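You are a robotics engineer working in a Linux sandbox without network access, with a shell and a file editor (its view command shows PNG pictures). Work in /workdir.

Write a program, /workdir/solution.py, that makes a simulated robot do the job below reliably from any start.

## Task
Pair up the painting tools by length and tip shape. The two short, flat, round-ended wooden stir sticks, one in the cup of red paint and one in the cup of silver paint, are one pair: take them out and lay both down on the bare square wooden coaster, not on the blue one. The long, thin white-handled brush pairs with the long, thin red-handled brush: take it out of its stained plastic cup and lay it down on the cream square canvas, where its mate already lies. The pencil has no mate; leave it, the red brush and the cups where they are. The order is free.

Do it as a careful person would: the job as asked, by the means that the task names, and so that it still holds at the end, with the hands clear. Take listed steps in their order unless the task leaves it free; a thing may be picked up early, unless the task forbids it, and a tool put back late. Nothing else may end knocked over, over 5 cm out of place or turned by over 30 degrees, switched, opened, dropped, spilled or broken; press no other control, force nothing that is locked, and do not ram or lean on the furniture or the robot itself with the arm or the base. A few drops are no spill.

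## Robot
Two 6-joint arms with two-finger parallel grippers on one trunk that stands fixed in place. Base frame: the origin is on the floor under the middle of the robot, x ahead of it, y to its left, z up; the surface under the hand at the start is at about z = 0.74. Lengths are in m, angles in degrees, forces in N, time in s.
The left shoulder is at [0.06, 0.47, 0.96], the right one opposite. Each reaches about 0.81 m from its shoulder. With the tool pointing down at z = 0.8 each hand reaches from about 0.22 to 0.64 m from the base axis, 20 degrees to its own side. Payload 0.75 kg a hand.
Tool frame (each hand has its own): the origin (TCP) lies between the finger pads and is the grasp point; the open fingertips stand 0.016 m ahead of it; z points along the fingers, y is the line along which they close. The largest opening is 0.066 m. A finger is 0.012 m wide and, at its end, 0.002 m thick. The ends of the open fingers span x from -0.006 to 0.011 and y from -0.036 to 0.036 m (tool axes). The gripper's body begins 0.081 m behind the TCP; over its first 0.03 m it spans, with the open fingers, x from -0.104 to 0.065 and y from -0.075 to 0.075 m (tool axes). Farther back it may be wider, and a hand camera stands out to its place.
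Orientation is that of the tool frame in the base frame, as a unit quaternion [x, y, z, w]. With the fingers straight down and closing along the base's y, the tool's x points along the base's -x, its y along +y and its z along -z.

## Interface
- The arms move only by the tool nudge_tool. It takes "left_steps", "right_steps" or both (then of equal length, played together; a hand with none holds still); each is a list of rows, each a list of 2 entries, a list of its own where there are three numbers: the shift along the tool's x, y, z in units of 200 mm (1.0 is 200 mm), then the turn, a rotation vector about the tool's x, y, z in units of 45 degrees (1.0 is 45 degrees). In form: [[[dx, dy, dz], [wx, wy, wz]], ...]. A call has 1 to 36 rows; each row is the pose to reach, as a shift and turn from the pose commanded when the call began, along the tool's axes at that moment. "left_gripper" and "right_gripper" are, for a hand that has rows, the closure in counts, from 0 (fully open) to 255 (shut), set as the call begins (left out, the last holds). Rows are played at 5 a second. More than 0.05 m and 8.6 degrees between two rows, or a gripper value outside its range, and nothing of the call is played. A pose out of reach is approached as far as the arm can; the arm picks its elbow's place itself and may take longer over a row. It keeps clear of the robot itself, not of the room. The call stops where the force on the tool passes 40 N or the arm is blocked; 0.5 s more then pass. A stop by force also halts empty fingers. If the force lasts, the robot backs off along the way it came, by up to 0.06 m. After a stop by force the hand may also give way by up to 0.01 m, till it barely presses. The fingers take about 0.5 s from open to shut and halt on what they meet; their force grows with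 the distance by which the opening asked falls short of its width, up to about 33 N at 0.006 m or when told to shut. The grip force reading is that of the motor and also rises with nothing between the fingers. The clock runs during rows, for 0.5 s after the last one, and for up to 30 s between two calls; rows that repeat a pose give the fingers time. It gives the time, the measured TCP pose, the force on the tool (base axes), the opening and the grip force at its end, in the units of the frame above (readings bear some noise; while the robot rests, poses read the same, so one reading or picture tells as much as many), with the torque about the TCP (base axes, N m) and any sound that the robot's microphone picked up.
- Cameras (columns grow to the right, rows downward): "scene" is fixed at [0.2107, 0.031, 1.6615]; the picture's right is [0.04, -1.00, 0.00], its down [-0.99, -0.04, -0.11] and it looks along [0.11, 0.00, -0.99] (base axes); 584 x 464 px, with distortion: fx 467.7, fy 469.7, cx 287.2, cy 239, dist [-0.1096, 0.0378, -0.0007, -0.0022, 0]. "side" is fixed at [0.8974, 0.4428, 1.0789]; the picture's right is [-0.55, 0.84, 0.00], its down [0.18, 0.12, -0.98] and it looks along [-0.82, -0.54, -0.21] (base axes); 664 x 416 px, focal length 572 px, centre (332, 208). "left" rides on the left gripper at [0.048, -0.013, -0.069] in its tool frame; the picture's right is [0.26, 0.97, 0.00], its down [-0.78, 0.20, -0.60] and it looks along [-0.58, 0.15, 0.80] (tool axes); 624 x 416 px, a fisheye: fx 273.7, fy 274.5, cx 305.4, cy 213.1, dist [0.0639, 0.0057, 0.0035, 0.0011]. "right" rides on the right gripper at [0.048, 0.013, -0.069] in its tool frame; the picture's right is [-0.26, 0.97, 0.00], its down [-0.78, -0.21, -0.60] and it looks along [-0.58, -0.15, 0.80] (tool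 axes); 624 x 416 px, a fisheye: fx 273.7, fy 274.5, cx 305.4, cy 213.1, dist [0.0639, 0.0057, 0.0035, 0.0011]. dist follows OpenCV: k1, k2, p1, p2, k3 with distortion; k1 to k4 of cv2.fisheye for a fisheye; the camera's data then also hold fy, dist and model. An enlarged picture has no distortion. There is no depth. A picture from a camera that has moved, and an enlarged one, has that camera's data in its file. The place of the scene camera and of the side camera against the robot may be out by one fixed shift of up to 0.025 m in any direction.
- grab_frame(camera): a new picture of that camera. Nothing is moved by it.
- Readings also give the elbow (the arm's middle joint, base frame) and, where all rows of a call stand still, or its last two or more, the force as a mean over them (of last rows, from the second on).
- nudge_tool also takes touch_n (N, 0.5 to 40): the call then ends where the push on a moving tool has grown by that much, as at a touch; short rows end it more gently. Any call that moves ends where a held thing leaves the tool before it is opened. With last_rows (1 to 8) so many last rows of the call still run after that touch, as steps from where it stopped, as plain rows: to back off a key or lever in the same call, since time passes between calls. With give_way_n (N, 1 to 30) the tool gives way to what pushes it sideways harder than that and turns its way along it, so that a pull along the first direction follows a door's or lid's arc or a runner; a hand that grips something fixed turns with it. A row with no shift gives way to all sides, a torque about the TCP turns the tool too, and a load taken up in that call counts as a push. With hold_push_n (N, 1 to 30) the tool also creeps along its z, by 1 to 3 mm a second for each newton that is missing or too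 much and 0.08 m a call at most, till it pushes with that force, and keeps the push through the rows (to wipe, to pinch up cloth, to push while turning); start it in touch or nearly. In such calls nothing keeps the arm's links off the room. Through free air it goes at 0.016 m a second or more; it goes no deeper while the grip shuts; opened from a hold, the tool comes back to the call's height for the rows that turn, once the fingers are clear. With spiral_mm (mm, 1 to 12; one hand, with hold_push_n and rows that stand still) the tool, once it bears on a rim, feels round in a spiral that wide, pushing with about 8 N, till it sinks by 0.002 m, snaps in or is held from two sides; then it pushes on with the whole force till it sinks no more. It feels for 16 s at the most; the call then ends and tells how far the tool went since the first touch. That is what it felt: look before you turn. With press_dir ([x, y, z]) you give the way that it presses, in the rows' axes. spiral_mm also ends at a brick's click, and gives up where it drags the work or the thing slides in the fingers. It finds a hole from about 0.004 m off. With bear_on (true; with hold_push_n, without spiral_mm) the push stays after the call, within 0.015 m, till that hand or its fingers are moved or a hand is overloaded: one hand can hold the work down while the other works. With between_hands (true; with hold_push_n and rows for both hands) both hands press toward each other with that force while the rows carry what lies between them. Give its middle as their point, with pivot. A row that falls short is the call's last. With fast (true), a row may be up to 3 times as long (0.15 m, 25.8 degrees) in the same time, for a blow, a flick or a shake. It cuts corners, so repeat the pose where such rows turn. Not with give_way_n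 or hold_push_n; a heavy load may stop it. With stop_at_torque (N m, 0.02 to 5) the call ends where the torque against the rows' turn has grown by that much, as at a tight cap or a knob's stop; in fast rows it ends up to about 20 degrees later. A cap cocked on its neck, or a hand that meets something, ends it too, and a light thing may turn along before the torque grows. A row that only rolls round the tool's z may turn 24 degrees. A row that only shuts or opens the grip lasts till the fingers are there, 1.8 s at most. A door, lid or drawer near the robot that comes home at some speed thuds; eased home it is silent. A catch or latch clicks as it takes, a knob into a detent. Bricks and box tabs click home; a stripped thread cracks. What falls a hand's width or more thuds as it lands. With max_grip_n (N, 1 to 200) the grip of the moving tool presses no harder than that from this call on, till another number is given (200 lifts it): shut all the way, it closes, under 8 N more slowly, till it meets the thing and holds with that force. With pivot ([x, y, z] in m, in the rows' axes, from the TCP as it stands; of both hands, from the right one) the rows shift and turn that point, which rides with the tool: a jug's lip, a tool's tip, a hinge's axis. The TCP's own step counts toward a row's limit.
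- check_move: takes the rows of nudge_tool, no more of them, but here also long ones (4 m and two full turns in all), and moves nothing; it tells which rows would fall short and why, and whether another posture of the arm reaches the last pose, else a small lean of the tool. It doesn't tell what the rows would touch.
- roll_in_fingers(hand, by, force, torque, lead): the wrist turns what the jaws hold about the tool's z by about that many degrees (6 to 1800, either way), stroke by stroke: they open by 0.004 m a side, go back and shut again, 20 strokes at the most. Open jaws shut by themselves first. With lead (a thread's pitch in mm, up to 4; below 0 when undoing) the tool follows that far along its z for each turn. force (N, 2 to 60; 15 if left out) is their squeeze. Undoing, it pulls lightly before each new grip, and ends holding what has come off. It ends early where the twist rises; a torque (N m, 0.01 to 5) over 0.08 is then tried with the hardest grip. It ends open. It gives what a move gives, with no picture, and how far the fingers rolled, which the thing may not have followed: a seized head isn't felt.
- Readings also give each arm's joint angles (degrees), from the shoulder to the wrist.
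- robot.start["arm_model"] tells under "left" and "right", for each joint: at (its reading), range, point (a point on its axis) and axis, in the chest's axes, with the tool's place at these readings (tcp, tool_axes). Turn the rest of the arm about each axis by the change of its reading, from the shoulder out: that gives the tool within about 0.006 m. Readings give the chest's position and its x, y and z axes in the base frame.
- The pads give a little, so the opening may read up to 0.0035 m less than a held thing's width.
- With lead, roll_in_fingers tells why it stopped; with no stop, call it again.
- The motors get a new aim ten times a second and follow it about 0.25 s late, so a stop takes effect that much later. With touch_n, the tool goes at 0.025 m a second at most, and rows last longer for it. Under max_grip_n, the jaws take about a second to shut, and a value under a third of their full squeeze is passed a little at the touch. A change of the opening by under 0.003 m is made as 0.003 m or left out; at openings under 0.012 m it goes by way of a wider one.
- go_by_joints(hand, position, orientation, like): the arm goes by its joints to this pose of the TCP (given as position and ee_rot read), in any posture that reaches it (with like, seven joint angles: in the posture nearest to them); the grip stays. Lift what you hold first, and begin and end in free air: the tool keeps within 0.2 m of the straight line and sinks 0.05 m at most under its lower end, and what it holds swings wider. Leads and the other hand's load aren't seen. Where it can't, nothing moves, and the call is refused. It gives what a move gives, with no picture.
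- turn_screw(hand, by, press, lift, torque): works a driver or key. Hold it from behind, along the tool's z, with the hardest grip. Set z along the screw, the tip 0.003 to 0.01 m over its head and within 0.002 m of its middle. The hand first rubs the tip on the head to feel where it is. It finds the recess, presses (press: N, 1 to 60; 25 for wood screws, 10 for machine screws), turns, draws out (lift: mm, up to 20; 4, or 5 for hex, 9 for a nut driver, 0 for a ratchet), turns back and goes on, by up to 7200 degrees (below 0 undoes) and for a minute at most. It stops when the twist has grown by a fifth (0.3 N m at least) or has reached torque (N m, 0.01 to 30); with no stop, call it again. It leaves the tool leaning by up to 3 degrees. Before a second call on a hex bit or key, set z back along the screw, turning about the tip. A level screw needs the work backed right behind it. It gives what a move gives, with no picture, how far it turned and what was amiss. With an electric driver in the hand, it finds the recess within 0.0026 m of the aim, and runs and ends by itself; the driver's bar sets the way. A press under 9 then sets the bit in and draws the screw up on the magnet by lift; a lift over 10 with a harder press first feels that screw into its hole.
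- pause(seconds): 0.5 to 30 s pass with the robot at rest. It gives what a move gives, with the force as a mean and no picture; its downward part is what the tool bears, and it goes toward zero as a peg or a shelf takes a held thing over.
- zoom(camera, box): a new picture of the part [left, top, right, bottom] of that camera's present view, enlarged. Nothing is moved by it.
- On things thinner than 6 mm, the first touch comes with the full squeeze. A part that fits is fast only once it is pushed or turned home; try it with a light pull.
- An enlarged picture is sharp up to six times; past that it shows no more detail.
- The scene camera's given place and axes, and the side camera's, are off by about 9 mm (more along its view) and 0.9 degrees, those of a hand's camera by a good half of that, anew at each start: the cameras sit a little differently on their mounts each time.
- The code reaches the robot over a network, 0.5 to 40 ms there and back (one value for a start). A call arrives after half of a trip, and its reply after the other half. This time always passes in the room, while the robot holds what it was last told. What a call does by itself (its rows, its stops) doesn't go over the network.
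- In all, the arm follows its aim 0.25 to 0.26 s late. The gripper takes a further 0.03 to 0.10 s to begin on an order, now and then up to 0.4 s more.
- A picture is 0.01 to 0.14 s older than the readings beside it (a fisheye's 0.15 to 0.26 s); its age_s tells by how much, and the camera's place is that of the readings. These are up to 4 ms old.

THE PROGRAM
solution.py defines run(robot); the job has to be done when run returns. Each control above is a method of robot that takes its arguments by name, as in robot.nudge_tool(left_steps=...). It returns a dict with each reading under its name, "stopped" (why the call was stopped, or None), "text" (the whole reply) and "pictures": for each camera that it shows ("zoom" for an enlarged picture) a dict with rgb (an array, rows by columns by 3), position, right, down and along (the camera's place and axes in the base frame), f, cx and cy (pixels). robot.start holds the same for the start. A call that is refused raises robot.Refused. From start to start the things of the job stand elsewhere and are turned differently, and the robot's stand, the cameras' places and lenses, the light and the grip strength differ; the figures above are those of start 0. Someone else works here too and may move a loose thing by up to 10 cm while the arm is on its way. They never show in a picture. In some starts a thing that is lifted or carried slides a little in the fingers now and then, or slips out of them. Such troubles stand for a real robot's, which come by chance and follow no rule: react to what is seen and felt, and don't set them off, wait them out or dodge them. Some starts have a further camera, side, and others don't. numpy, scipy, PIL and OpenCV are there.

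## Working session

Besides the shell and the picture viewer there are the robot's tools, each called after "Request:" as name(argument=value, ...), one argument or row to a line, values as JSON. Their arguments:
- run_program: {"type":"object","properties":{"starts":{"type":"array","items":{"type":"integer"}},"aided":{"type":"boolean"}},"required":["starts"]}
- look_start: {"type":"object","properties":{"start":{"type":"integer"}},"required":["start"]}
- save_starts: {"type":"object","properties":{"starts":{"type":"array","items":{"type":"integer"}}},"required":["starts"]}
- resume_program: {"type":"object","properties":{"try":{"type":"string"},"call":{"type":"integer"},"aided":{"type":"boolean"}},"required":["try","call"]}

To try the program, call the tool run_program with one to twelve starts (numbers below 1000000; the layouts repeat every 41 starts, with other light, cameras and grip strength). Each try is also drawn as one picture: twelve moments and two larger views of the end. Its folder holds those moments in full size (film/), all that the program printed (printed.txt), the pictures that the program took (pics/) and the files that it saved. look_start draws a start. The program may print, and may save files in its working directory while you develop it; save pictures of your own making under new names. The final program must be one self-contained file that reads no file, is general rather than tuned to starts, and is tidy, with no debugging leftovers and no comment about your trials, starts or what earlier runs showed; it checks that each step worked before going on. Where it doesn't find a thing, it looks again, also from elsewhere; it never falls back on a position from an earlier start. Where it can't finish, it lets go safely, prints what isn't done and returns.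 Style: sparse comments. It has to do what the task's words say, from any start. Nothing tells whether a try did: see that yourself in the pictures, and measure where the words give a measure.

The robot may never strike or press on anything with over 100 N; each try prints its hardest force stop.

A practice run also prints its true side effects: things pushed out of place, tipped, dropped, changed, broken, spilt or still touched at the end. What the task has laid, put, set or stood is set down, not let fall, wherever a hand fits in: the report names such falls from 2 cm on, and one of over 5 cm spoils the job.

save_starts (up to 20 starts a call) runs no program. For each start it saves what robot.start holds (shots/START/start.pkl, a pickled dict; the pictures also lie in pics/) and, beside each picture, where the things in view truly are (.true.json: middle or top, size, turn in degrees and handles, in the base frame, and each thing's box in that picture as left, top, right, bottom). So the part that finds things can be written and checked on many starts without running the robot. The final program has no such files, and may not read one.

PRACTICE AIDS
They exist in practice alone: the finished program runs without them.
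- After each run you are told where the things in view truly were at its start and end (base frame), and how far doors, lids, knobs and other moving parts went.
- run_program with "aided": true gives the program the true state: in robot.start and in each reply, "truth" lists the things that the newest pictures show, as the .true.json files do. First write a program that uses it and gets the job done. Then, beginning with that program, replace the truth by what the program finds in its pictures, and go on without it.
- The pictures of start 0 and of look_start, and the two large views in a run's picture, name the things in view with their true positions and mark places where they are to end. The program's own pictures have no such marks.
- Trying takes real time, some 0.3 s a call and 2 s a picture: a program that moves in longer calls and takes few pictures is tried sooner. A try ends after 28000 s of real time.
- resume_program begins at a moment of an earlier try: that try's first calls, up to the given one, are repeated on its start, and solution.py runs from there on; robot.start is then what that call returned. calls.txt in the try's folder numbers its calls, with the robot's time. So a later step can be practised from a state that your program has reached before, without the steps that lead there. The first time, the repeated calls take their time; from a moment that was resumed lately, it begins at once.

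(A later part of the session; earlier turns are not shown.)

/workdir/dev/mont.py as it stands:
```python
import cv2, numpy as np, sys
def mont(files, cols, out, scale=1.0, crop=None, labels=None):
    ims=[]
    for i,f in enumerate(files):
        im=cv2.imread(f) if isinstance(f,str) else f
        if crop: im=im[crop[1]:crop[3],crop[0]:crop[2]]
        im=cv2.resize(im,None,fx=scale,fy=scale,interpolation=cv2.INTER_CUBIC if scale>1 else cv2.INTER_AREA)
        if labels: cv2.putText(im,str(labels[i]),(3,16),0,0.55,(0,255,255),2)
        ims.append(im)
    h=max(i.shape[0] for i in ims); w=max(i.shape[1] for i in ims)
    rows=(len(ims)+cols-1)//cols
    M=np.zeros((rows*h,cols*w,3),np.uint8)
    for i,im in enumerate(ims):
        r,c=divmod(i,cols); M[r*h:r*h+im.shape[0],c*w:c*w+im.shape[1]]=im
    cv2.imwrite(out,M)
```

View /workdir/dev/m1.png

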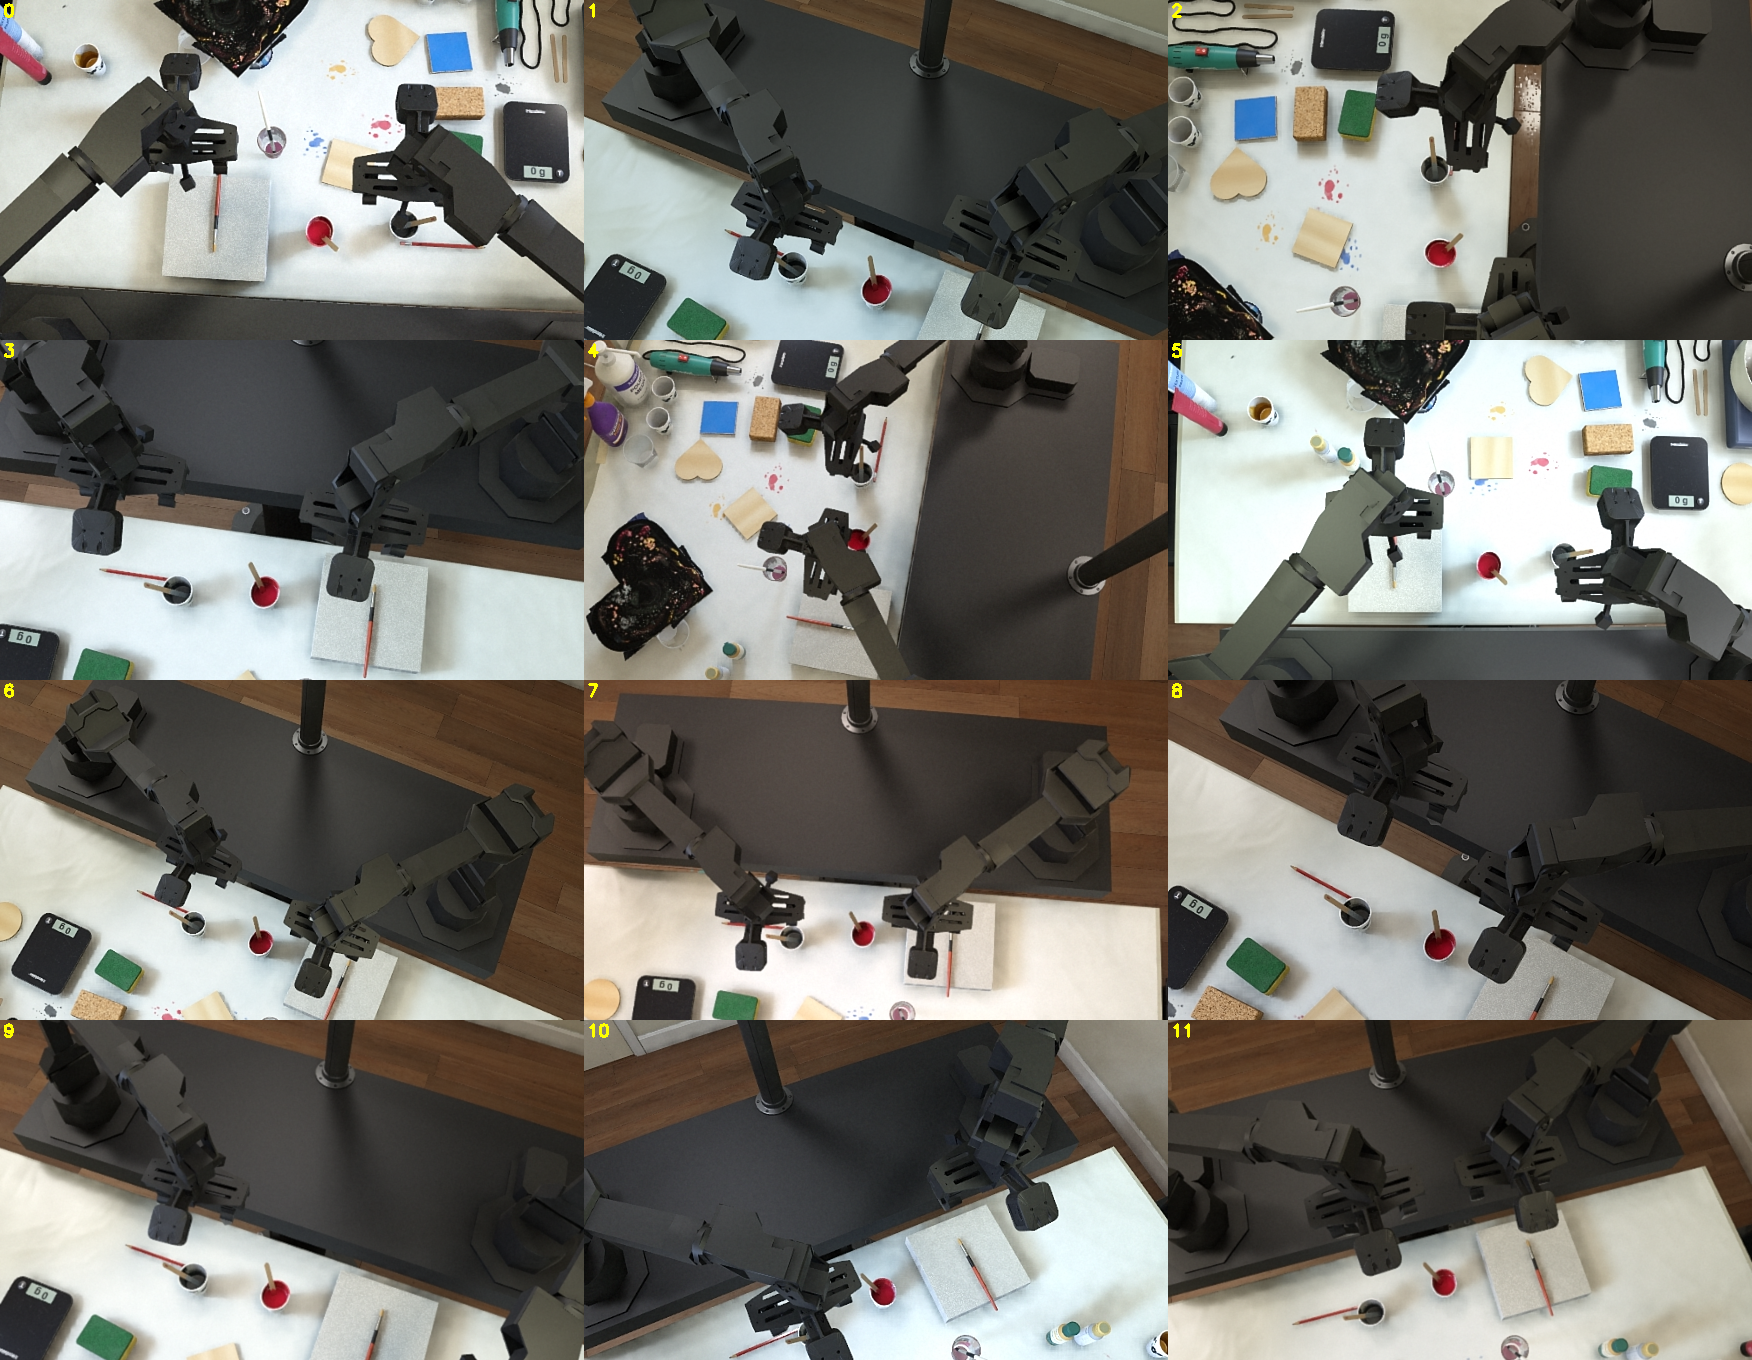

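```bash
cd /workdir; python3 - <<'E'
import json,glob,pickle,numpy as np
np.set_printoptions(precision=3,suppress=True,linewidth=200)
for i in range(30):
    d=pickle.load(open(f'shots/{i}/start.pkl','rb'))
    T={}
    for f in glob.glob(f'shots/{i}/pics/*.true.json'):
        for t in json.load(open(f))['things']: T[t['name']]=t
    s=d['pictures']['scene']
    g=lambda n:(T[n]['centre'][:2],T[n]['yaw']) if n in T else None
    print(i,list(d['pictures']),s['position'],s['along'],s['f'],s['rgb'].shape[:2],d['left_position'],d['right_position'])
    print('     ',g('red paint cup'),g('red stir stick'),g('silver stir stick'),g('art brush'),g('square coaster'),g('stretched canvas'), g('gold paint bottle'),g('pearl paint bottle'))
    print('     ',sorted(T) if i<2 else '', [ (c,d['pictures'][c]['f'],d['pictures'][c]['rgb'].shape[:2],d['pictures'][c].get('model')) for c in ('left','right')], d['pictures']['side']['position'] if 'side' in d['pictures'] else None)
E
python3 -c "
import sys; sys.path.insert(0,'dev')
from mont import *
mont([f'shots/{i}/pics/000_scene.png' for i in range(12,24)],4,'dev/m2.png',0.8,None,list(range(12,24)))
"
```

```text
0 ['scene', 'right', 'left', 'side'] [0.211 0.031 1.661] [ 0.111  0.005 -0.994] 467.7 (464, 584) [0.3697, 0.1948, 0.9973] [0.3386, -0.1022, 1.008]
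      ([0.31, 0.0], -30.0) ([0.296, -0.011], -45.0) ([0.333, -0.177], 11.0) ([0.504, 0.108], 110.0) ([0.452, -0.058], -103.0) ([0.31, 0.2], -90.0) ([0.532, 0.296], -1.0) ([0.557, 0.352], -5.0)
      ['art brush', 'craft brush', 'gold paint bottle', 'gold paint cap', 'gold paint flip lid', 'pearl paint bottle', 'pearl paint cap', 'pearl paint flip lid', 'pencil', 'red paint cup', 'red stir stick', 'silver paint cup', 'silver stir stick', 'square coaster', 'stained cup', 'stretched canvas'] [('left', 273.7, (416, 624), 'fisheye'), ('right', 273.7, (416, 624), 'fisheye')] [0.897 0.443 1.079]
1 ['scene', 'right', 'left', 'side'] [0.632 0.248 1.677] [-0.399 -0.179 -0.899] 515.9 (464, 584) [0.3282, 0.2598, 1.0799] [0.3529, -0.0229, 0.9695]
      ([0.31, 0.1], -30.0) ([0.296, 0.089], -45.0) ([0.333, -0.077], 11.0) ([0.504, 0.208], 110.0) ([0.572, -0.005], -65.0) ([0.31, 0.3], -90.0) ([0.532, 0.396], -1.0) None
      ['art brush', 'craft brush', 'gold paint bottle', 'gold paint cap', 'gold paint flip lid', 'pearl paint flip lid', 'pencil', 'red paint cup', 'red stir stick', 'sanding block', 'silver paint cup', 'silver stir stick', 'sponge', 'square coaster', 'stained cup', 'stretched canvas'] [('left', 273.7, (416, 624), 'fisheye'), ('right', 273.7, (416, 624), 'fisheye')] [0.851 0.751 1.043]
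2 ['scene', 'right', 'left', 'side'] [0.337 0.124 1.696] [ 0.008 -0.139 -0.99 ] 500.1 (464, 584) [0.2662, 0.1164, 1.0753] [0.3237, -0.1444, 1.0483]
      ([0.36, 0.0], -30.0) ([0.346, -0.011], -45.0) ([0.383, -0.177], 11.0) ([0.554, 0.108], 110.0) ([0.598, -0.023], 163.0) ([0.36, 0.2], -90.0) None None
       [('left', 273.7, (416, 624), 'fisheye'), ('right', 273.7, (416, 624), 'fisheye')] [ 0.793 -0.593  1.054]
3 ['scene', 'right', 'left', 'side'] [0.558 0.067 1.663] [-0.278 -0.04  -0.96 ] 488.6 (464, 584) [0.3279, 0.1352, 1.0313] [0.3192, -0.1545, 1.0632]
      ([0.36, 0.0], -30.0) ([0.346, -0.011], -45.0) ([0.383, -0.177], 11.0) ([0.554, 0.108], 110.0) ([0.564, -0.01], -134.0) ([0.36, 0.2], -90.0) ([0.582, 0.296], -1.0) None
       [('left', 273.7, (416, 624), 'fisheye'), ('right', 273.7, (416, 624), 'fisheye')] [ 0.922 -0.427  1.137]
4 ['scene', 'right', 'left', 'side'] [0.233 0.318 2.033] [ 0.04  -0.211 -0.977] 564.3 (464, 584) [0.3319, 0.124, 1.0344] [0.3403, -0.0977, 1.0436]
      ([0.31, 0.0], -30.0) ([0.296, -0.011], -45.0) ([0.333, -0.177], 11.0) ([0.504, 0.108], 110.0) ([0.58, -0.033], -128.0) ([0.31, 0.2], -90.0) ([0.532, 0.296], -1.0) None
       [('left', 273.7, (416, 624), 'fisheye'), ('right', 273.7, (416, 624), 'fisheye')] [1.312 0.576 1.23 ]
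5 ['scene', 'right', 'left', 'side'] [0.269 0.121 1.702] [ 0.018 -0.027 -1.   ] 425.5 (464, 584) [0.3586, 0.2155, 1.053] [0.2787, -0.0814, 1.056]
      ([0.31, 0.05], -30.0) ([0.296, 0.039], -45.0) ([0.333, -0.127], 11.0) ([0.504, 0.158], 110.0) ([0.552, 0.038], 1.0) ([0.31, 0.25], -90.0) ([0.532, 0.346], -1.0) ([0.557, 0.402], -5.0)
       [('left', 273.7, (416, 624), 'fisheye'), ('right', 273.7, (416, 624), 'fisheye')] [ 0.614 -0.903  1.374]
6 ['scene', 'right', 'left', 'side'] [0.59  0.279 2.01 ] [-0.282 -0.129 -0.951] 564.3 (464, 584) [0.3379, 0.2462, 1.0852] [0.2893, -0.0153, 1.0399]
      ([0.31, 0.1], -30.0) ([0.296, 0.089], -45.0) ([0.333, -0.077], 11.0) ([0.504, 0.208], 110.0) ([0.507, 0.059], -125.0) ([0.31, 0.3], -90.0) ([0.532, 0.396], -1.0) None
       [('left', 273.7, (416, 624), 'fisheye'), ('right', 273.7, (416, 624), 'fisheye')] [ 1.006 -0.075  1.216]
7 ['scene', 'right', 'left', 'side'] [0.557 0.109 2.049] [-0.226 -0.019 -0.974] 564.3 (464, 584) [0.3159, 0.1598, 1.0372] [0.3338, -0.1179, 1.0222]
      ([0.31, 0.05], -30.0) ([0.296, 0.039], -45.0) ([0.333, -0.127], 11.0) ([0.504, 0.158], 110.0) ([0.516, -0.047], 63.0) ([0.31, 0.25], -90.0) ([0.532, 0.346], -1.0) None
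       [('left', 273.7, (416, 624), 'fisheye'), ('right', 273.7, (416, 624), 'fisheye')] [1.057 0.334 1.078]
8 ['scene', 'right', 'left', 'side'] [0.557 0.156 1.691] [-0.266 -0.15  -0.952] 534.4 (464, 584) [0.3327, 0.1216, 1.0464] [0.2772, -0.0851, 1.0699]
      ([0.36, 0.0], -30.0) ([0.346, -0.011], -45.0) ([0.383, -0.177], 11.0) ([0.554, 0.108], 110.0) ([0.567, -0.103], -15.0) ([0.36, 0.2], -90.0) ([0.582, 0.296], -1.0) ([0.607, 0.352], -5.0)
       [('left', 273.7, (416, 624), 'fisheye'), ('right', 273.7, (416, 624), 'fisheye')] [1.001 0.413 1.219]
9 ['scene', 'right', 'left', 'side'] [0.569 0.177 1.634] [-0.363 -0.129 -0.923] 478.6 (464, 584) [0.4539, 0.3419, 1.0146] [0.2767, -0.0872, 0.9718]
      ([0.31, 0.05], -30.0) ([0.296, 0.039], -45.0) ([0.333, -0.127], 11.0) ([0.504, 0.158], 110.0) ([0.477, -0.005], 38.0) ([0.31, 0.25], -90.0) ([0.532, 0.346], -1.0) ([0.557, 0.402], -5.0)
       [('left', 273.7, (416, 624), 'fisheye'), ('right', 273.7, (416, 624), 'fisheye')] [ 0.867 -0.356  1.161]
10 ['scene', 'right', 'left', 'side'] [ 0.531 -0.078  1.648] [-0.323  0.14  -0.936] 427.6 (464, 584) [0.3041, 0.1823, 1.0774] [0.3425, -0.088, 0.9912]
      ([0.31, 0.05], -30.0) ([0.296, 0.039], -45.0) ([0.333, -0.127], 11.0) ([0.504, 0.158], 110.0) ([0.496, -0.013], -127.0) ([0.31, 0.25], -90.0) ([0.532, 0.346], -1.0) None
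       [('left', 273.7, (416, 624), 'fisheye'), ('right', 273.7, (416, 624), 'fisheye')] [0.636 0.734 1.202]
11 ['scene', 'right', 'left', 'side'] [ 0.533 -0.044  1.706] [-0.288  0.077 -0.955] 438.7 (464, 584) [0.2673, 0.1135, 1.0656] [0.2758, -0.0901, 1.0843]
      ([0.31, 0.0], -30.0) ([0.296, -0.011], -45.0) ([0.333, -0.177], 11.0) ([0.504, 0.108], 110.0) ([0.501, -0.132], -127.0) ([0.31, 0.2], -90.0) ([0.532, 0.296], -1.0) None
       [('left', 273.7, (416, 624), 'fisheye'), ('right', 273.7, (416, 624), 'fisheye')] [ 0.553 -0.703  1.137]
12 ['scene', 'right', 'left', 'side'] [0.013 0.025 1.631] [ 0.386  0.048 -0.921] 488.8 (464, 584) [0.3688, 0.1965, 1.0188] [0.3502, -0.0482, 0.9706]
      ([0.31, 0.05], -30.0) ([0.296, 0.039], -45.0) ([0.333, -0.127], 11.0) ([0.504, 0.158], 110.0) ([0.499, 0.035], 167.0) ([0.31, 0.25], -90.0) ([0.532, 0.346], -1.0) None
       [('left', 273.7, (416, 624), 'fisheye'), ('right', 273.7, (416, 624), 'fisheye')] [0.887 0.565 1.039]
13 ['scene', 'right', 'left', 'side'] [0.049 0.05  1.676] [ 0.333 -0.077 -0.94 ] 442.5 (464, 584) [0.3673, 0.2003, 1.0102] [0.3379, -0.1058, 1.0507]
      ([0.31, 0.0], -30.0) ([0.296, -0.011], -45.0) ([0.333, -0.177], 11.0) ([0.504, 0.108], 110.0) ([0.579, -0.06], -34.0) ([0.31, 0.2], -90.0) ([0.532, 0.296], -1.0) ([0.557, 0.352], -5.0)
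       [('left', 273.7, (416, 624), 'fisheye'), ('right', 273.7, (416, 624), 'fisheye')] [ 0.993 -0.384  1.135]
14 ['scene', 'right', 'left', 'side'] [ 0.532 -0.089  2.054] [-0.174  0.096 -0.98 ] 564.3 (464, 584) [0.3516, 0.2266, 1.082] [0.3442, -0.0805, 0.9703]
      ([0.36, 0.05], -30.0) ([0.346, 0.039], -45.0) ([0.383, -0.127], 11.0) ([0.554, 0.158], 110.0) ([0.571, -0.049], 42.0) ([0.36, 0.25], -90.0) ([0.582, 0.346], -1.0) None
       [('left', 273.7, (416, 624), 'fisheye'), ('right', 273.7, (416, 624), 'fisheye')] [ 0.242 -0.667  1.146]
15 ['scene', 'right', 'left', 'side'] [0.451 0.121 1.752] [-0.149 -0.099 -0.984] 503.0 (464, 584) [0.3227, 0.1458, 1.0076] [0.2698, -0.1064, 1.0612]
      ([0.36, 0.05], -30.0) ([0.346, 0.039], -45.0) ([0.383, -0.127], 11.0) ([0.554, 0.158], 110.0) ([0.593, -0.097], 77.0) ([0.36, 0.25], -90.0) ([0.582, 0.346], -1.0) None
       [('left', 273.7, (416, 624), 'fisheye'), ('right', 273.7, (416, 624), 'fisheye')] [0.589 0.84  1.213]
16 ['scene', 'right', 'left', 'side'] [0.093 0.076 1.641] [ 0.323 -0.06  -0.944] 493.3 (464, 584) [0.3515, 0.227, 1.0749] [0.3461, -0.0718, 0.9704]
      ([0.36, 0.05], -30.0) ([0.346, 0.039], -45.0) ([0.383, -0.127], 11.0) ([0.554, 0.158], 110.0) ([0.492, -0.013], 156.0) ([0.36, 0.25], -90.0) ([0.582, 0.346], -1.0) None
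       [('left', 273.7, (416, 624), 'fisheye'), ('right', 273.7, (416, 624), 'fisheye')] [0.86  0.606 1.141]
17 ['scene', 'right', 'left', 'side'] [0.129 0.035 1.649] [ 0.181 -0.06  -0.982] 443.6 (464, 584) [0.3075, 0.176, 1.0807] [0.3186, -0.1547, 1.0429]
      ([0.31, 0.0], -30.0) ([0.296, -0.011], -45.0) ([0.333, -0.177], 11.0) ([0.504, 0.108], 110.0) ([0.451, -0.039], -78.0) ([0.31, 0.2], -90.0) ([0.532, 0.296], -1.0) None
       [('left', 273.7, (416, 624), 'fisheye'), ('right', 273.7, (416, 624), 'fisheye')] [0.992 0.215 1.109]
18 ['scene', 'right', 'left', 'side'] [0.321 0.206 2.069] [-0.042 -0.141 -0.989] 564.3 (464, 584) [0.3198, 0.1523, 1.0332] [0.3313, -0.1247, 1.0345]
      ([0.31, 0.05], -30.0) ([0.296, 0.039], -45.0) ([0.333, -0.127], 11.0) ([0.504, 0.158], 110.0) ([0.51, -0.049], 119.0) ([0.31, 0.25], -90.0) ([0.532, 0.346], -1.0) None
       [('left', 273.7, (416, 624), 'fisheye'), ('right', 273.7, (416, 624), 'fisheye')] [1.062 0.306 1.083]
19 ['scene', 'right', 'left', 'side'] [0.206 0.157 1.691] [ 0.082 -0.124 -0.989] 458.6 (464, 584) [0.3924, 0.338, 1.0219] [0.3536, -0.0053, 0.9697]
      ([0.31, 0.1], -30.0) ([0.296, 0.089], -45.0) ([0.333, -0.077], 11.0) ([0.504, 0.208], 110.0) ([0.466, 0.076], 148.0) ([0.31, 0.3], -90.0) ([0.532, 0.396], -1.0) None
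       [('left', 273.7, (416, 624), 'fisheye'), ('right', 273.7, (416, 624), 'fisheye')] [0.319 0.83  1.232]
20 ['scene', 'right', 'left', 'side'] [0.23  0.304 1.703] [ 0.058 -0.217 -0.974] 502.3 (464, 584) [0.4172, 0.3943, 1.0538] [0.3461, -0.0716, 0.9699]
      ([0.31, 0.1], -30.0) ([0.296, 0.089], -45.0) ([0.333, -0.077], 11.0) ([0.504, 0.208], 110.0) ([0.548, 0.002], 35.0) ([0.31, 0.3], -90.0) ([0.532, 0.396], -1.0) ([0.557, 0.452], -5.0)
       [('left', 273.7, (416, 624), 'fisheye'), ('right', 273.7, (416, 624), 'fisheye')] [ 0.9   -0.422  1.051]
21 ['scene', 'right', 'left', 'side'] [0.525 0.286 2.055] [-0.181 -0.179 -0.967] 564.3 (464, 584) [0.3594, 0.2136, 1.0494] [0.3502, -0.0517, 1.0139]
      ([0.36, 0.1], -30.0) ([0.346, 0.089], -45.0) ([0.383, -0.077], 11.0) ([0.554, 0.208], 110.0) ([0.537, -0.028], -140.0) ([0.36, 0.3], -90.0) ([0.582, 0.396], -1.0) None
       [('left', 273.7, (416, 624), 'fisheye'), ('right', 273.7, (416, 624), 'fisheye')] [0.93  0.611 1.207]
22 ['scene', 'right', 'left', 'side'] [0.486 0.202 2.026] [-0.205 -0.153 -0.967] 564.3 (464, 584) [0.2739, 0.0955, 1.0818] [0.3272, -0.1353, 1.0497]
      ([0.31, 0.0], -30.0) ([0.296, -0.011], -45.0) ([0.333, -0.177], 11.0) ([0.504, 0.108], 110.0) ([0.508, -0.066], -166.0) ([0.31, 0.2], -90.0) ([0.532, 0.296], -1.0) None
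       [('left', 273.7, (416, 624), 'fisheye'), ('right', 273.7, (416, 624), 'fisheye')] [ 0.918 -0.373  1.15 ]
23 ['scene', 'right', 'left', 'side'] [0.541 0.114 1.737] [-0.289 -0.177 -0.941] 538.1 (464, 584) [0.2849, 0.0551, 1.042] [0.361, -0.2603, 1.0646]
      ([0.31, -0.05], -30.0) ([0.296, -0.061], -45.0) ([0.333, -0.227], 11.0) ([0.504, 0.058], 110.0) ([0.594, -0.172], -120.0) ([0.31, 0.15], -90.0) ([0.532, 0.246], -1.0) None
       [('left', 273.7, (416, 624), 'fisheye'), ('right', 273.7, (416, 624), 'fisheye')] [0.646 0.761 1.095]
24 ['scene', 'right', 'left', 'side'] [0.172 0.437 2.026] [ 0.094 -0.333 -0.938] 564.3 (464, 584) [0.3177, 0.157, 1.0364] [0.3954, -0.1351, 0.9708]
      ([0.31, 0.0], -30.0) ([0.296, -0.011], -45.0) ([0.333, -0.177], 11.0) ([0.504, 0.108], 110.0) ([0.531, -0.135], -120.0) ([0.31, 0.2], -90.0) ([0.532, 0.296], -1.0) None
       [('left', 273.7, (416, 624), 'fisheye'), ('right', 273.7, (416, 624), 'fisheye')] [-0.169 -0.542  1.237]
25 ['scene', 'right', 'left', 'side'] [0.182 0.127 1.687] [ 0.093 -0.111 -0.99 ] 458.9 (464, 584) [0.4148, 0.2275, 0.9967] [0.3358, -0.1118, 1.0271]
      ([0.31, 0.05], -30.0) ([0.296, 0.039], -45.0) ([0.333, -0.127], 11.0) ([0.504, 0.158], 110.0) ([0.513, -0.023], -91.0) ([0.31, 0.25], -90.0) ([0.532, 0.346], -1.0) ([0.557, 0.402], -5.0)
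       [('left', 273.7, (416, 624), 'fisheye'), ('right', 273.7, (416, 624), 'fisheye')] [0.336 1.177 1.202]
26 ['scene', 'right', 'left', 'side'] [0.042 0.05  1.65 ] [ 0.337  0.087 -0.938] 478.3 (464, 584) [0.4389, 0.406, 1.0696] [0.3472, -0.0676, 0.9701]
      ([0.31, 0.1], -30.0) ([0.296, 0.089], -45.0) ([0.333, -0.077], 11.0) ([0.504, 0.208], 110.0) ([0.462, 0.066], 141.0) ([0.31, 0.3], -90.0) ([0.532, 0.396], -1.0) ([0.557, 0.452], -5.0)
       [('left', 273.7, (416, 624), 'fisheye'), ('right', 273.7, (416, 624), 'fisheye')] [0.857 0.595 1.187]
27 ['scene', 'right', 'left', 'side'] [ 0.37  -0.106  1.704] [-0.085  0.205 -0.975] 516.6 (464, 584) [0.3086, 0.1753, 1.0918] [0.2692, -0.1084, 1.0772]
      ([0.31, 0.0], -30.0) ([0.296, -0.011], -45.0) ([0.333, -0.177], 11.0) ([0.504, 0.108], 110.0) ([0.586, -0.014], 37.0) ([0.31, 0.2], -90.0) ([0.532, 0.296], -1.0) None
       [('left', 273.7, (416, 624), 'fisheye'), ('right', 273.7, (416, 624), 'fisheye')] [ 0.511 -0.713  1.076]
28 ['scene', 'right', 'left', 'side'] [0.385 0.211 1.675] [-0.141 -0.215 -0.967] 498.8 (464, 584) [0.3191, 0.1538, 1.0427] [0.2802, -0.0745, 1.0404]
      ([0.36, 0.05], -30.0) ([0.346, 0.039], -45.0) ([0.383, -0.127], 11.0) ([0.554, 0.158], 110.0) ([0.506, -0.023], 75.0) ([0.36, 0.25], -90.0) ([0.582, 0.346], -1.0) None
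       [('left', 273.7, (416, 624), 'fisheye'), ('right', 273.7, (416, 624), 'fisheye')] [ 0.743 -0.494  1.191]
29 ['scene', 'right', 'left', 'side'] [0.008 0.155 1.636] [ 0.353 -0.115 -0.928] 528.4 (464, 584) [0.3187, 0.2722, 1.102] [0.3473, -0.0669, 0.9713]
      ([0.31, 0.1], -30.0) ([0.296, 0.089], -45.0) ([0.333, -0.077], 11.0) ([0.504, 0.208], 110.0) ([0.459, -0.012], 174.0) ([0.31, 0.3], -90.0) None None
       [('left', 273.7, (416, 624), 'fisheye'), ('right', 273.7, (416, 624), 'fisheye')] [0.695 0.736 1.176]
```

View /workdir/dev/m2.png

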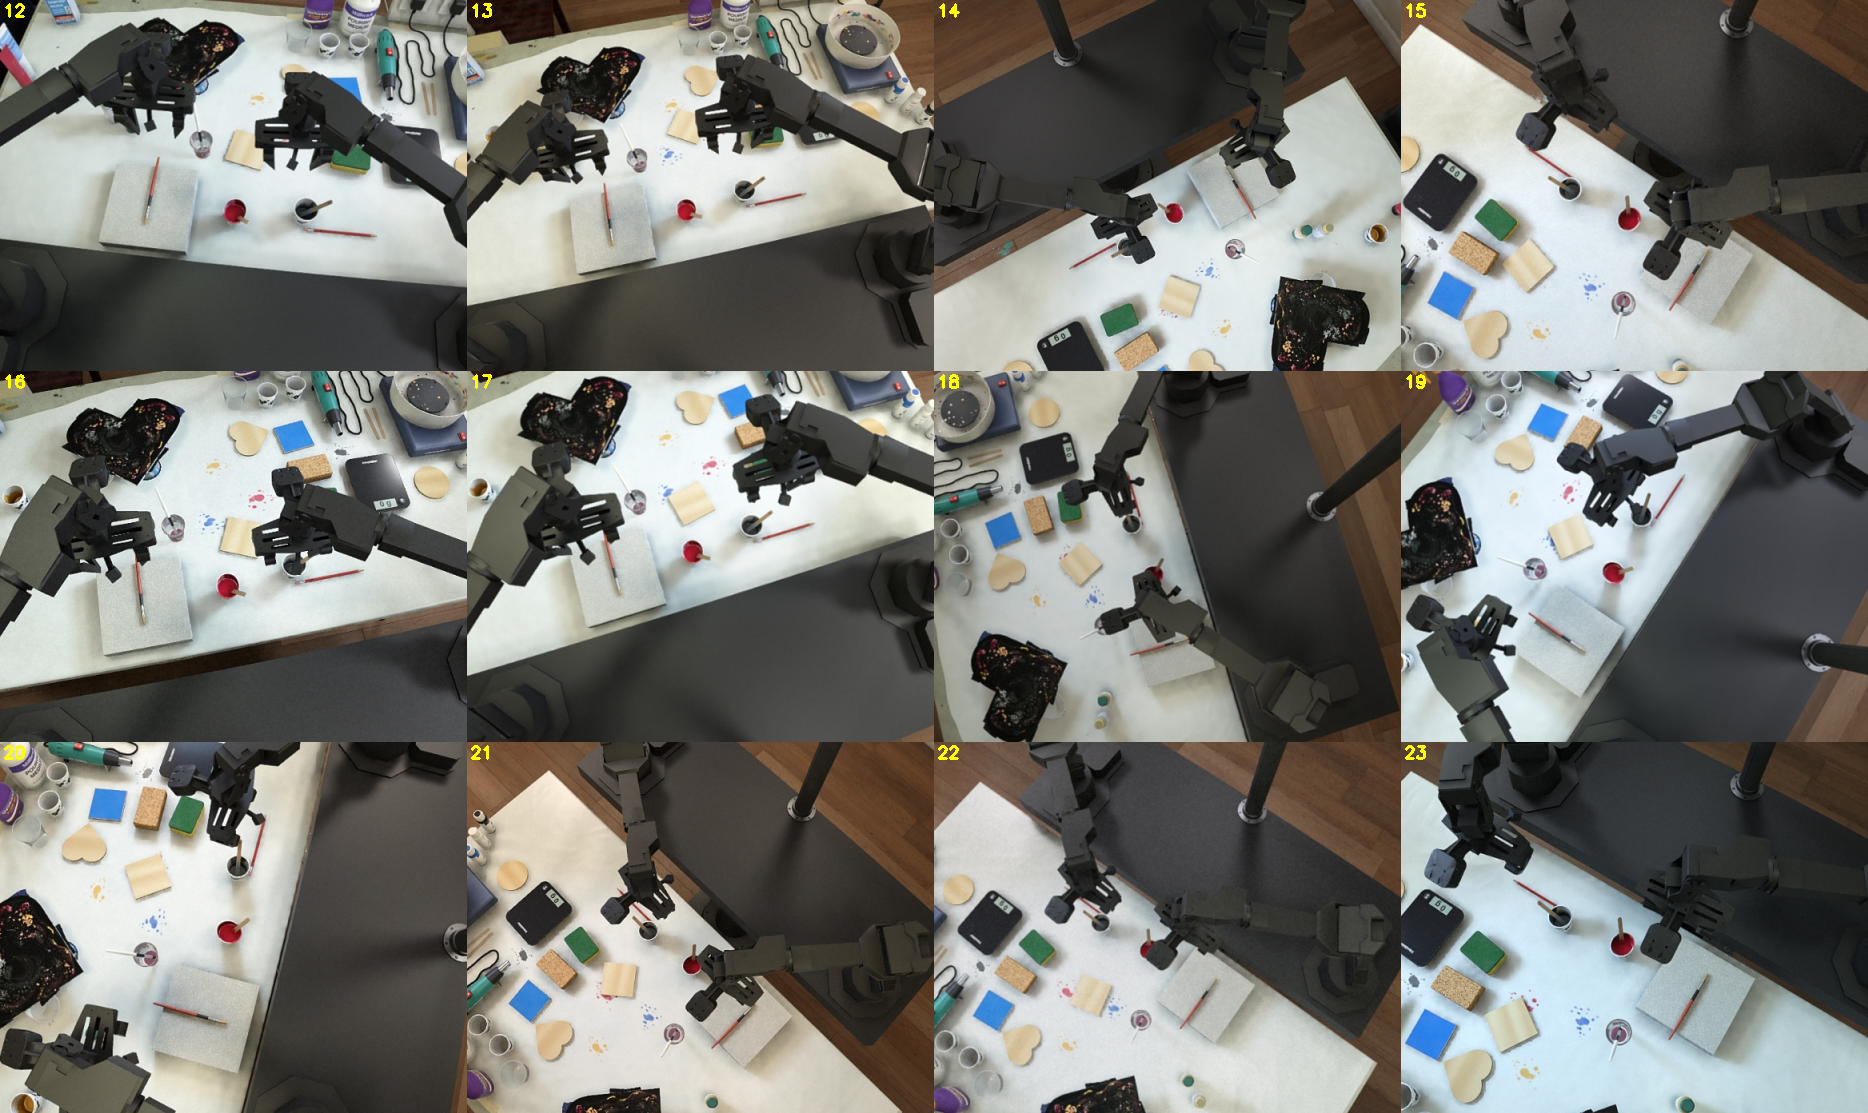

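```bash
cd /workdir; cat > dev/base0.py <<'E'
import numpy as np, cv2, pickle, time
from scipy.spatial.transform import Rotation as Rot
np.set_printoptions(precision=4,suppress=True,linewidth=200)
def pose(r,h): return np.array(r[h+'_position']), Rot.from_quat(r[h+'_ee_rot']).as_matrix()
def rows_to(p0,R0,p1,R1,step=0.04,turn=8.0,n=None):
    d=R0.T@(p1-p0); w=Rot.from_matrix(R0.T@R1).as_rotvec(degrees=True)
    n=n or int(max(1,np.ceil(np.linalg.norm(d)/step),np.ceil(np.linalg.norm(w)/turn)))
    return [[list(map(float,d*k/n/0.2)),list(map(float,w*k/n/45))] for k in range(1,n+1)]
def tool(az,tilt):
    a=np.radians(az); t=np.radians(tilt)
    f=np.array([np.cos(a),np.sin(a),0]); up=np.array([0,0,1.])
    z=f*np.sin(t)-up*np.cos(t); x=-f*np.cos(t)-up*np.sin(t)
    return np.column_stack([x,np.cross(z,x),z])
E
cat dev/base0.py > solution.py; cat >> solution.py <<'E'
def run(robot):
    r=robot.start
    print(dir(robot))
    T={t['name']:t for t in r['truth']['things']} if isinstance(r['truth'],dict) else None
    print(type(r['truth']), str(r['truth'])[:300])
    log=[]
    L=rows_to(*pose(r,'left'),np.array([0.25,0.55,1.05]),tool(0,0),n=12)
    R=rows_to(*pose(r,'right'),np.array([0.25,-0.5,1.05]),tool(0,0),n=12)
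    t=time.time()
    r=robot.nudge_tool(left_steps=L,right_steps=R)
    print(time.time()-t, list(r.keys()), type(r['pictures']), list(r['pictures'].keys())); print(r['text'])
    r2=robot.grab_frame(camera='scene'); print(list(r2.keys()), r2['text'])
    z=robot.zoom(camera='scene',box=[240,180,460,280]); print(z['text'],{k:(v.shape if k=='rgb' else v) for k,v in z['pictures']['zoom'].items()})
    z=robot.zoom(camera='scene',box=[230,80,330,180]); print(z['text'],{k:(v.shape if k=='rgb' else v) for k,v in z['pictures']['zoom'].items()})
    h=np.array([np.cos(np.radians(-79)),np.sin(np.radians(-79)),0]); u=h*np.sin(np.radians(36))+np.array([0,0,np.cos(np.radians(36))])
    g=np.array([0.333,-0.177,0.791])+u*0.04
    Rg=tool(101,-19)
    for back in (0.12,0.07,0.035):
        tgt=g-Rg[:,2]*back
        r=robot.nudge_tool(right_steps=rows_to(*pose(r,'right'),tgt,Rg))
        p,Rm=pose(r,'right'); print('err',p-tgt,Rot.from_matrix(Rm@Rg.T).as_rotvec(degrees=True),r['right_force'],r['right_joint angles'],r['time_s'],list(r['pictures']))
        q=robot.grab_frame(camera='right')
    z=robot.zoom(camera='right',box=[200,100,420,300]); print(z['text'],{k:(v.shape if k=='rgb' else v) for k,v in z['pictures']['zoom'].items()})
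    print(robot.check_move(right_steps=rows_to(*pose(r,'right'),np.array([0.6,0.1,0.8]),tool(40,0)))['text'])
    r=robot.nudge_tool(right_steps=rows_to(*pose(r,'right'),tgt+[0,0,0.1],Rg),right_gripper=255)
    print(r['text'])
    q=robot.grab_frame(camera='right')
E
```

```text
(no output)
```

Request:
run_program(
  starts=[0],
  aided=true,
)

```text
start 0: the program ran to its end; ended at 10 s after 14 calls; force stops 0; side effects: none; picture: runs/003_start0/film.png
truly, at the start (base frame, m): red stir stick middle [0.296, -0.011, 0.791], turned -45.0 degrees; square coaster middle [0.452, -0.058, 0.743], turned -103.0 degrees; silver stir stick middle [0.333, -0.177, 0.791], turned 11.0 degrees; art brush middle [0.504, 0.108, 0.814], turned 110.0 degrees; stretched canvas middle [0.31, 0.2, 0.758], turned -90.0 degrees; craft brush middle [0.348, 0.2, 0.78], turned -90.0 degrees; silver paint cup middle [0.33, -0.16, 0.768], turned -90.0 degrees; gold paint flip lid middle [0.532, 0.296, 0.836], turned to -0.0 degrees (shut 0.0, open 150.0); gold paint cap middle [0.532, 0.296, 0.824], turned -1.0 degrees; red paint cup middle [0.31, 0.0, 0.768], turned -30.0 degrees; stained cup middle [0.48, 0.1, 0.771], turned -90.0 degrees; gold paint bottle middle [0.532, 0.296, 0.784], turned -1.0 degrees; pearl paint flip lid middle [0.557, 0.352, 0.836], turned to -0.0 degrees (shut 0.0, open 150.0); pearl paint cap middle [0.557, 0.352, 0.824], turned -5.0 degrees; pencil middle [0.3, -0.25, 0.744], turned -90.0 degrees; pearl paint bottle middle [0.557, 0.352, 0.784], turned -5.0 degrees
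truly, at the end (base frame, m): red stir stick middle [0.296, -0.011, 0.791], turned -45.0 degrees; square coaster middle [0.452, -0.058, 0.743], turned -103.0 degrees; silver stir stick middle [0.333, -0.177, 0.791], turned 11.0 degrees; art brush middle [0.504, 0.108, 0.814], turned 110.0 degrees; stretched canvas middle [0.31, 0.2, 0.758], turned -90.0 degrees; silver paint cup middle [0.33, -0.16, 0.768], turned -90.0 degrees; pencil middle [0.3, -0.25, 0.744], turned -90.0 degrees; sponge middle [0.495, -0.275, 0.756]; red paint cup middle [0.31, 0.0, 0.768], turned -30.0 degrees; sanding block middle [0.595, -0.275, 0.755], turned -86.0 degrees; kitchen scale middle [0.523, -0.445, 0.749], turned -90.0 degrees; kitchen scale tare button middle [0.458, -0.49, 0.759], slid to -0.0 (shut 0.0, open 0.002); stained cup middle [0.48, 0.1, 0.771], turned -90.0 degrees; pearl paint flip lid middle [0.557, 0.352, 0.836], turned to -0.0 degrees (shut 0.0, open 150.0); pearl paint cap middle [0.557, 0.352, 0.824], turned -5.0 degrees; craft brush middle [0.348, 0.2, 0.78], turned -90.0 degrees
truly, parts that move: gold paint flip lid turns from 0 (shut) to 150 (open) degrees: -0 at the start, -0 to -0 on the way, -0 at the end; pearl paint flip lid turns from 0 (shut) to 150 (open) degrees: -0 at the start, -0 to -0 on the way, -0 at the end; kitchen scale tare button slides from 0 (shut) to 2 (open) mm: -0 at the start, -0 to -0 on the way, -0 at the end; black paint flip lid turns from 0 (shut) to 150 (open) degrees: -0 at the start, -0 to -0 on the way, -0 at the end; white paint flip lid turns from 0 (shut) to 150 (open) degrees: -0 at the start, -0 to -0 on the way, -0 at the end
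the tool's z of: [150.0, -200.0]
right joints allow a turn about the tool's z of: [180.0, -160.0]
chest position: [-0.0001, 0.0001, 0.9602]
chest axes: [[1.0, 0.0, 0.0], [0.0, 1.0, 0.0], [0.0, 0.0, 1.0]]
['stopped', 'text', 'taken', 'truth', 'pictures'] taken
2.61 times; it has an f, cx and cy of its own {'position': array([0.2107, 0.031 , 1.6615]), 'right': array([ 0.0432, -0.9991,  0.    ]), 'down': array([-0.9929, -0.0429, -0.1109]), 'along': array([ 0.1108,  0.0048, -0.9938]), 'f': 1222.8, 'cx': 123.6, 'cy': 254.6, 'age_s': 0.089, 'rgb': (462, 584, 3)}
4.55 times; it has an f, cx and cy of its own {'position': array([0.2107, 0.031 , 1.6615]), 'right': array([ 0.0432, -0.9991,  0.    ]), 'down': array([-0.9929, -0.0429, -0.1109]), 'along': array([ 0.1108,  0.0048, -0.9938]), 'f': 2128.7, 'cx': 324.4, 'cy': 729.7, 'age_s': 0.095, 'rgb': (462, 584, 3)}
err [-0.0017 -0.0032 -0.0014] [-0.4874 -0.5487 -0.7146] [-8.8, -13.4, -2.3] [55.5, 21.4, 0.0, 86.8, -14.0, 85.8, -42.1] 6.3 []
err [0.0022 0.0036 0.0044] [ 0.1337 -0.3277  0.2504] [1.4, 3.3, 5.8] [54.0, 23.3, 0.0, 92.2, -14.4, 77.7, -42.5] 7.3 []
err [-0.0001 -0.0002 -0.0003] [0.1004 0.0172 0.3562] [0.8, 2.6, 5.6] [52.7, 24.9, 0.0, 97.7, -15.0, 70.7, -42.1] 8.2 []
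2.58 times; it has an f, cx and cy of its own {'position': array([ 0.3265, -0.2146,  0.9363]), 'right': array([-0.9956,  0.0458, -0.0828]), 'down': array([0.0177, 0.9496, 0.3129]), 'along': array([ 0.0929,  0.3101, -0.9461]), 'f': 706.8, 'cx': 297.6, 'cy': 351.6, 'age_s': 0.195, 'rgb': (624, 624, 3)}
right hand would fall short: row 5, 6, 7, 8, 9, 10 (row 5: joint 2 at its end (1 is at the shoulder); short by 0.017 m and 2.0 degrees; no clear posture reaches the last pose from here)
time_s: 9.5
left_position: [0.2489, 0.5505, 1.0451]
left_ee_rot: [-0.002, 1.0, -0.011, -0.005]
left_force: [3.9, 1.0, -5.2]
left_ft_torque: [0.18, -0.24, 0.04]
left_finger_gap: 0.066
left_finger_force: 0.0
left_joint angles: [-23.9, -28.5, 0.0, 119.9, 0.8, 89.7, -23.7]
left_elbow: [-0.023, 0.433, 1.252]
right_position: [0.3353, -0.1915, 0.9388]
right_ee_rot: [0.76, -0.625, 0.128, 0.127]
right_force: [-0.2, 0.2, -8.6]
right_ft_torque: [0.16, -0.19, 0.06]
right_finger_gap: 0.0
right_finger_force: 24.8
right_joint angles: [52.5, 19.5, 0.0, 89.5, -14.2, 86.6, -45.9]
right_elbow: [0.1551, -0.3459, 1.2229]
right joints allow a turn about the tool's z of: [220.0, -120.0]
chest position: [-0.0001, 0.0001, 0.9602]
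chest axes: [[1.0, 0.0, 0.0], [0.0, 1.0, 0.0], [0.0, 0.0, 1.0]]
```

```bash
cd /workdir; ls runs/003_start0 runs/003_start0/pics; head -c 2500 runs/003_start0/printed.txt; cat runs/003_start0/calls.txt | cut -c1-200; python3 -c "
import sys,glob; sys.path.insert(0,'dev')
from mont import *
f=sorted(glob.glob('runs/003_start0/pics/*.png')); print(f)
f=[x for x in f if '/000_' not in x]
mont(f,3,'dev/m1.png',1.0,None,[x[-14:] for x in f])
"
```

```text
runs/003_start0:
calls.txt
film
film.png
pics
printed.txt
solution.py

runs/003_start0/pics:
000_left.json
000_left.png
000_right.json
000_right.png
000_scene.json
000_scene.png
000_side.json
000_side.png
002_scene.json
002_scene.png
003_zoom.json
003_zoom.png
004_zoom.json
004_zoom.png
006_right.json
006_right.png
008_right.json
008_right.png
011_right.json
011_right.png
012_zoom.json
012_zoom.png
015_right.json
015_right.png
['Refused', '__class__', '__delattr__', '__dict__', '__dir__', '__doc__', '__eq__', '__firstlineno__', '__format__', '__ge__', '__getattr__', '__getattribute__', '__getstate__', '__gt__', '__hash__', '__init__', '__init_subclass__', '__le__', '__lt__', '__module__', '__ne__', '__new__', '__reduce__', '__reduce_ex__', '__repr__', '__setattr__', '__sizeof__', '__static_attributes__', '__str__', '__subclasshook__', '__weakref__', '_answer', '_n', 'start']
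<class 'list'> [{'name': 'red stir stick', 'centre': [0.296, -0.011, 0.791], 'size': [0.01, 0.002, 0.114], 'yaw': -45.0, 'tilt': 36, 'foot_top_z': [0.744, 0.838]}, {'name': 'square coaster', 'centre': [0.452, -0.058, 0.743], 'size': [0.095, 0.095, 0.006], 'yaw': -103.0, 'tilt': 0, 'foot_top_z': [0.74, 0.746]}, {'n
1.84027099609375 ['stopped', 'text', 'time_s', 'left_position', 'left_ee_rot', 'left_force', 'left_ft_torque', 'left_finger_gap', 'left_finger_force', 'left_joint angles', 'left_elbow', 'right_position', 'right_ee_rot', 'right_force', 'right_ft_torque', 'right_finger_gap', 'right_finger_force', 'right_joint angles', 'right_elbow', "left joints allow a turn about the tool's z of", "right joints allow a turn about the tool's z of", 'chest position', 'chest axes', 'truth', 'pictures'] <class 'dict'> []
time_s: 3.0
left_position: [0.2496, 0.5485, 1.0434]
left_ee_rot: [0.0, 1.0, -0.011, -0.008]
left_force: [0.8, -0.5, -8.6]
left_ft_torque: [0.28, -0.32, 0.03]
left_finger_gap: 0.066
left_finger_force: 0.1
left_joint angles: [-23.3, -28.4, 0.0, 120.1, 0.8, 89.6, -23.4]
left_elbow: [-0.0229, 0.434, 1.252]
right_position: [0.2518, -0.5001, 1.0482]
right_ee_rot: [-0.002, 1.0, 0.01, -0.001]
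right_force: [10.9, -2.5, 4.0]
right_ft_torque: [-0.13, -0.29, -0.02]
right_finger_gap: 0.066
right_finger_force: 0.0
right_joint angles: [-10.0, -31.3, 0.0, 121.1, 1.1, 90.5, -10.2]
right_elbow: [-0.043, -0.452, 1.2468]
left joints allow a turn about the tool's z of: [150.0, -200.0]
right joints allow a turn about the tool's z of: [180.0, -160.0]
chest position: [-0.0001, 0.0001, 0.9602]
chest axes: [[1.0, 0.0, 0.0], [0.0, 1.0, 0.0], [0.0, 0.0, 1.0]]
['stopped', 'text', 'taken', 'truth', 'pictures'] taken
2.61 times; it has an f, cx and cy of its own {'position': array([0.2107, 0.031 , 1.6615]), 'right': array([ 0.0432, -0.9991,  0.    ]), 'down': array([-0.9929, -0.0429, -0.1109]), 'along': array([ 0.1108,  0.0048, -0.9938]), 'f': 1222.8, 'cx': 123.6, 'cy': 254.6, 'age_s': 0.089, 'rgb': (462, 584, 3)}
4.55 times; it has 1 3.0 s nudge_tool
2 3.0 s grab_frame
3 3.0 s zoom
4 3.1 s zoom
5 6.3 s nudge_tool
6 6.3 s grab_frame
7 7.3 s nudge_tool
8 7.3 s grab_frame
9 8.2 s nudge_tool
10 8.3 s grab_frame
11 8.3 s zoom
12 8.3 s check_move
13 9.5 s nudge_tool
14 9.5 s grab_frame
['runs/003_start0/pics/000_left.png', 'runs/003_start0/pics/000_right.png', 'runs/003_start0/pics/000_scene.png', 'runs/003_start0/pics/000_side.png', 'runs/003_start0/pics/002_scene.png', 'runs/003_start0/pics/003_zoom.png', 'runs/003_start0/pics/004_zoom.png', 'runs/003_start0/pics/006_right.png', 'runs/003_start0/pics/008_right.png', 'runs/003_start0/pics/011_right.png', 'runs/003_start0/pics/012_zoom.png', 'runs/003_start0/pics/015_right.png']
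```

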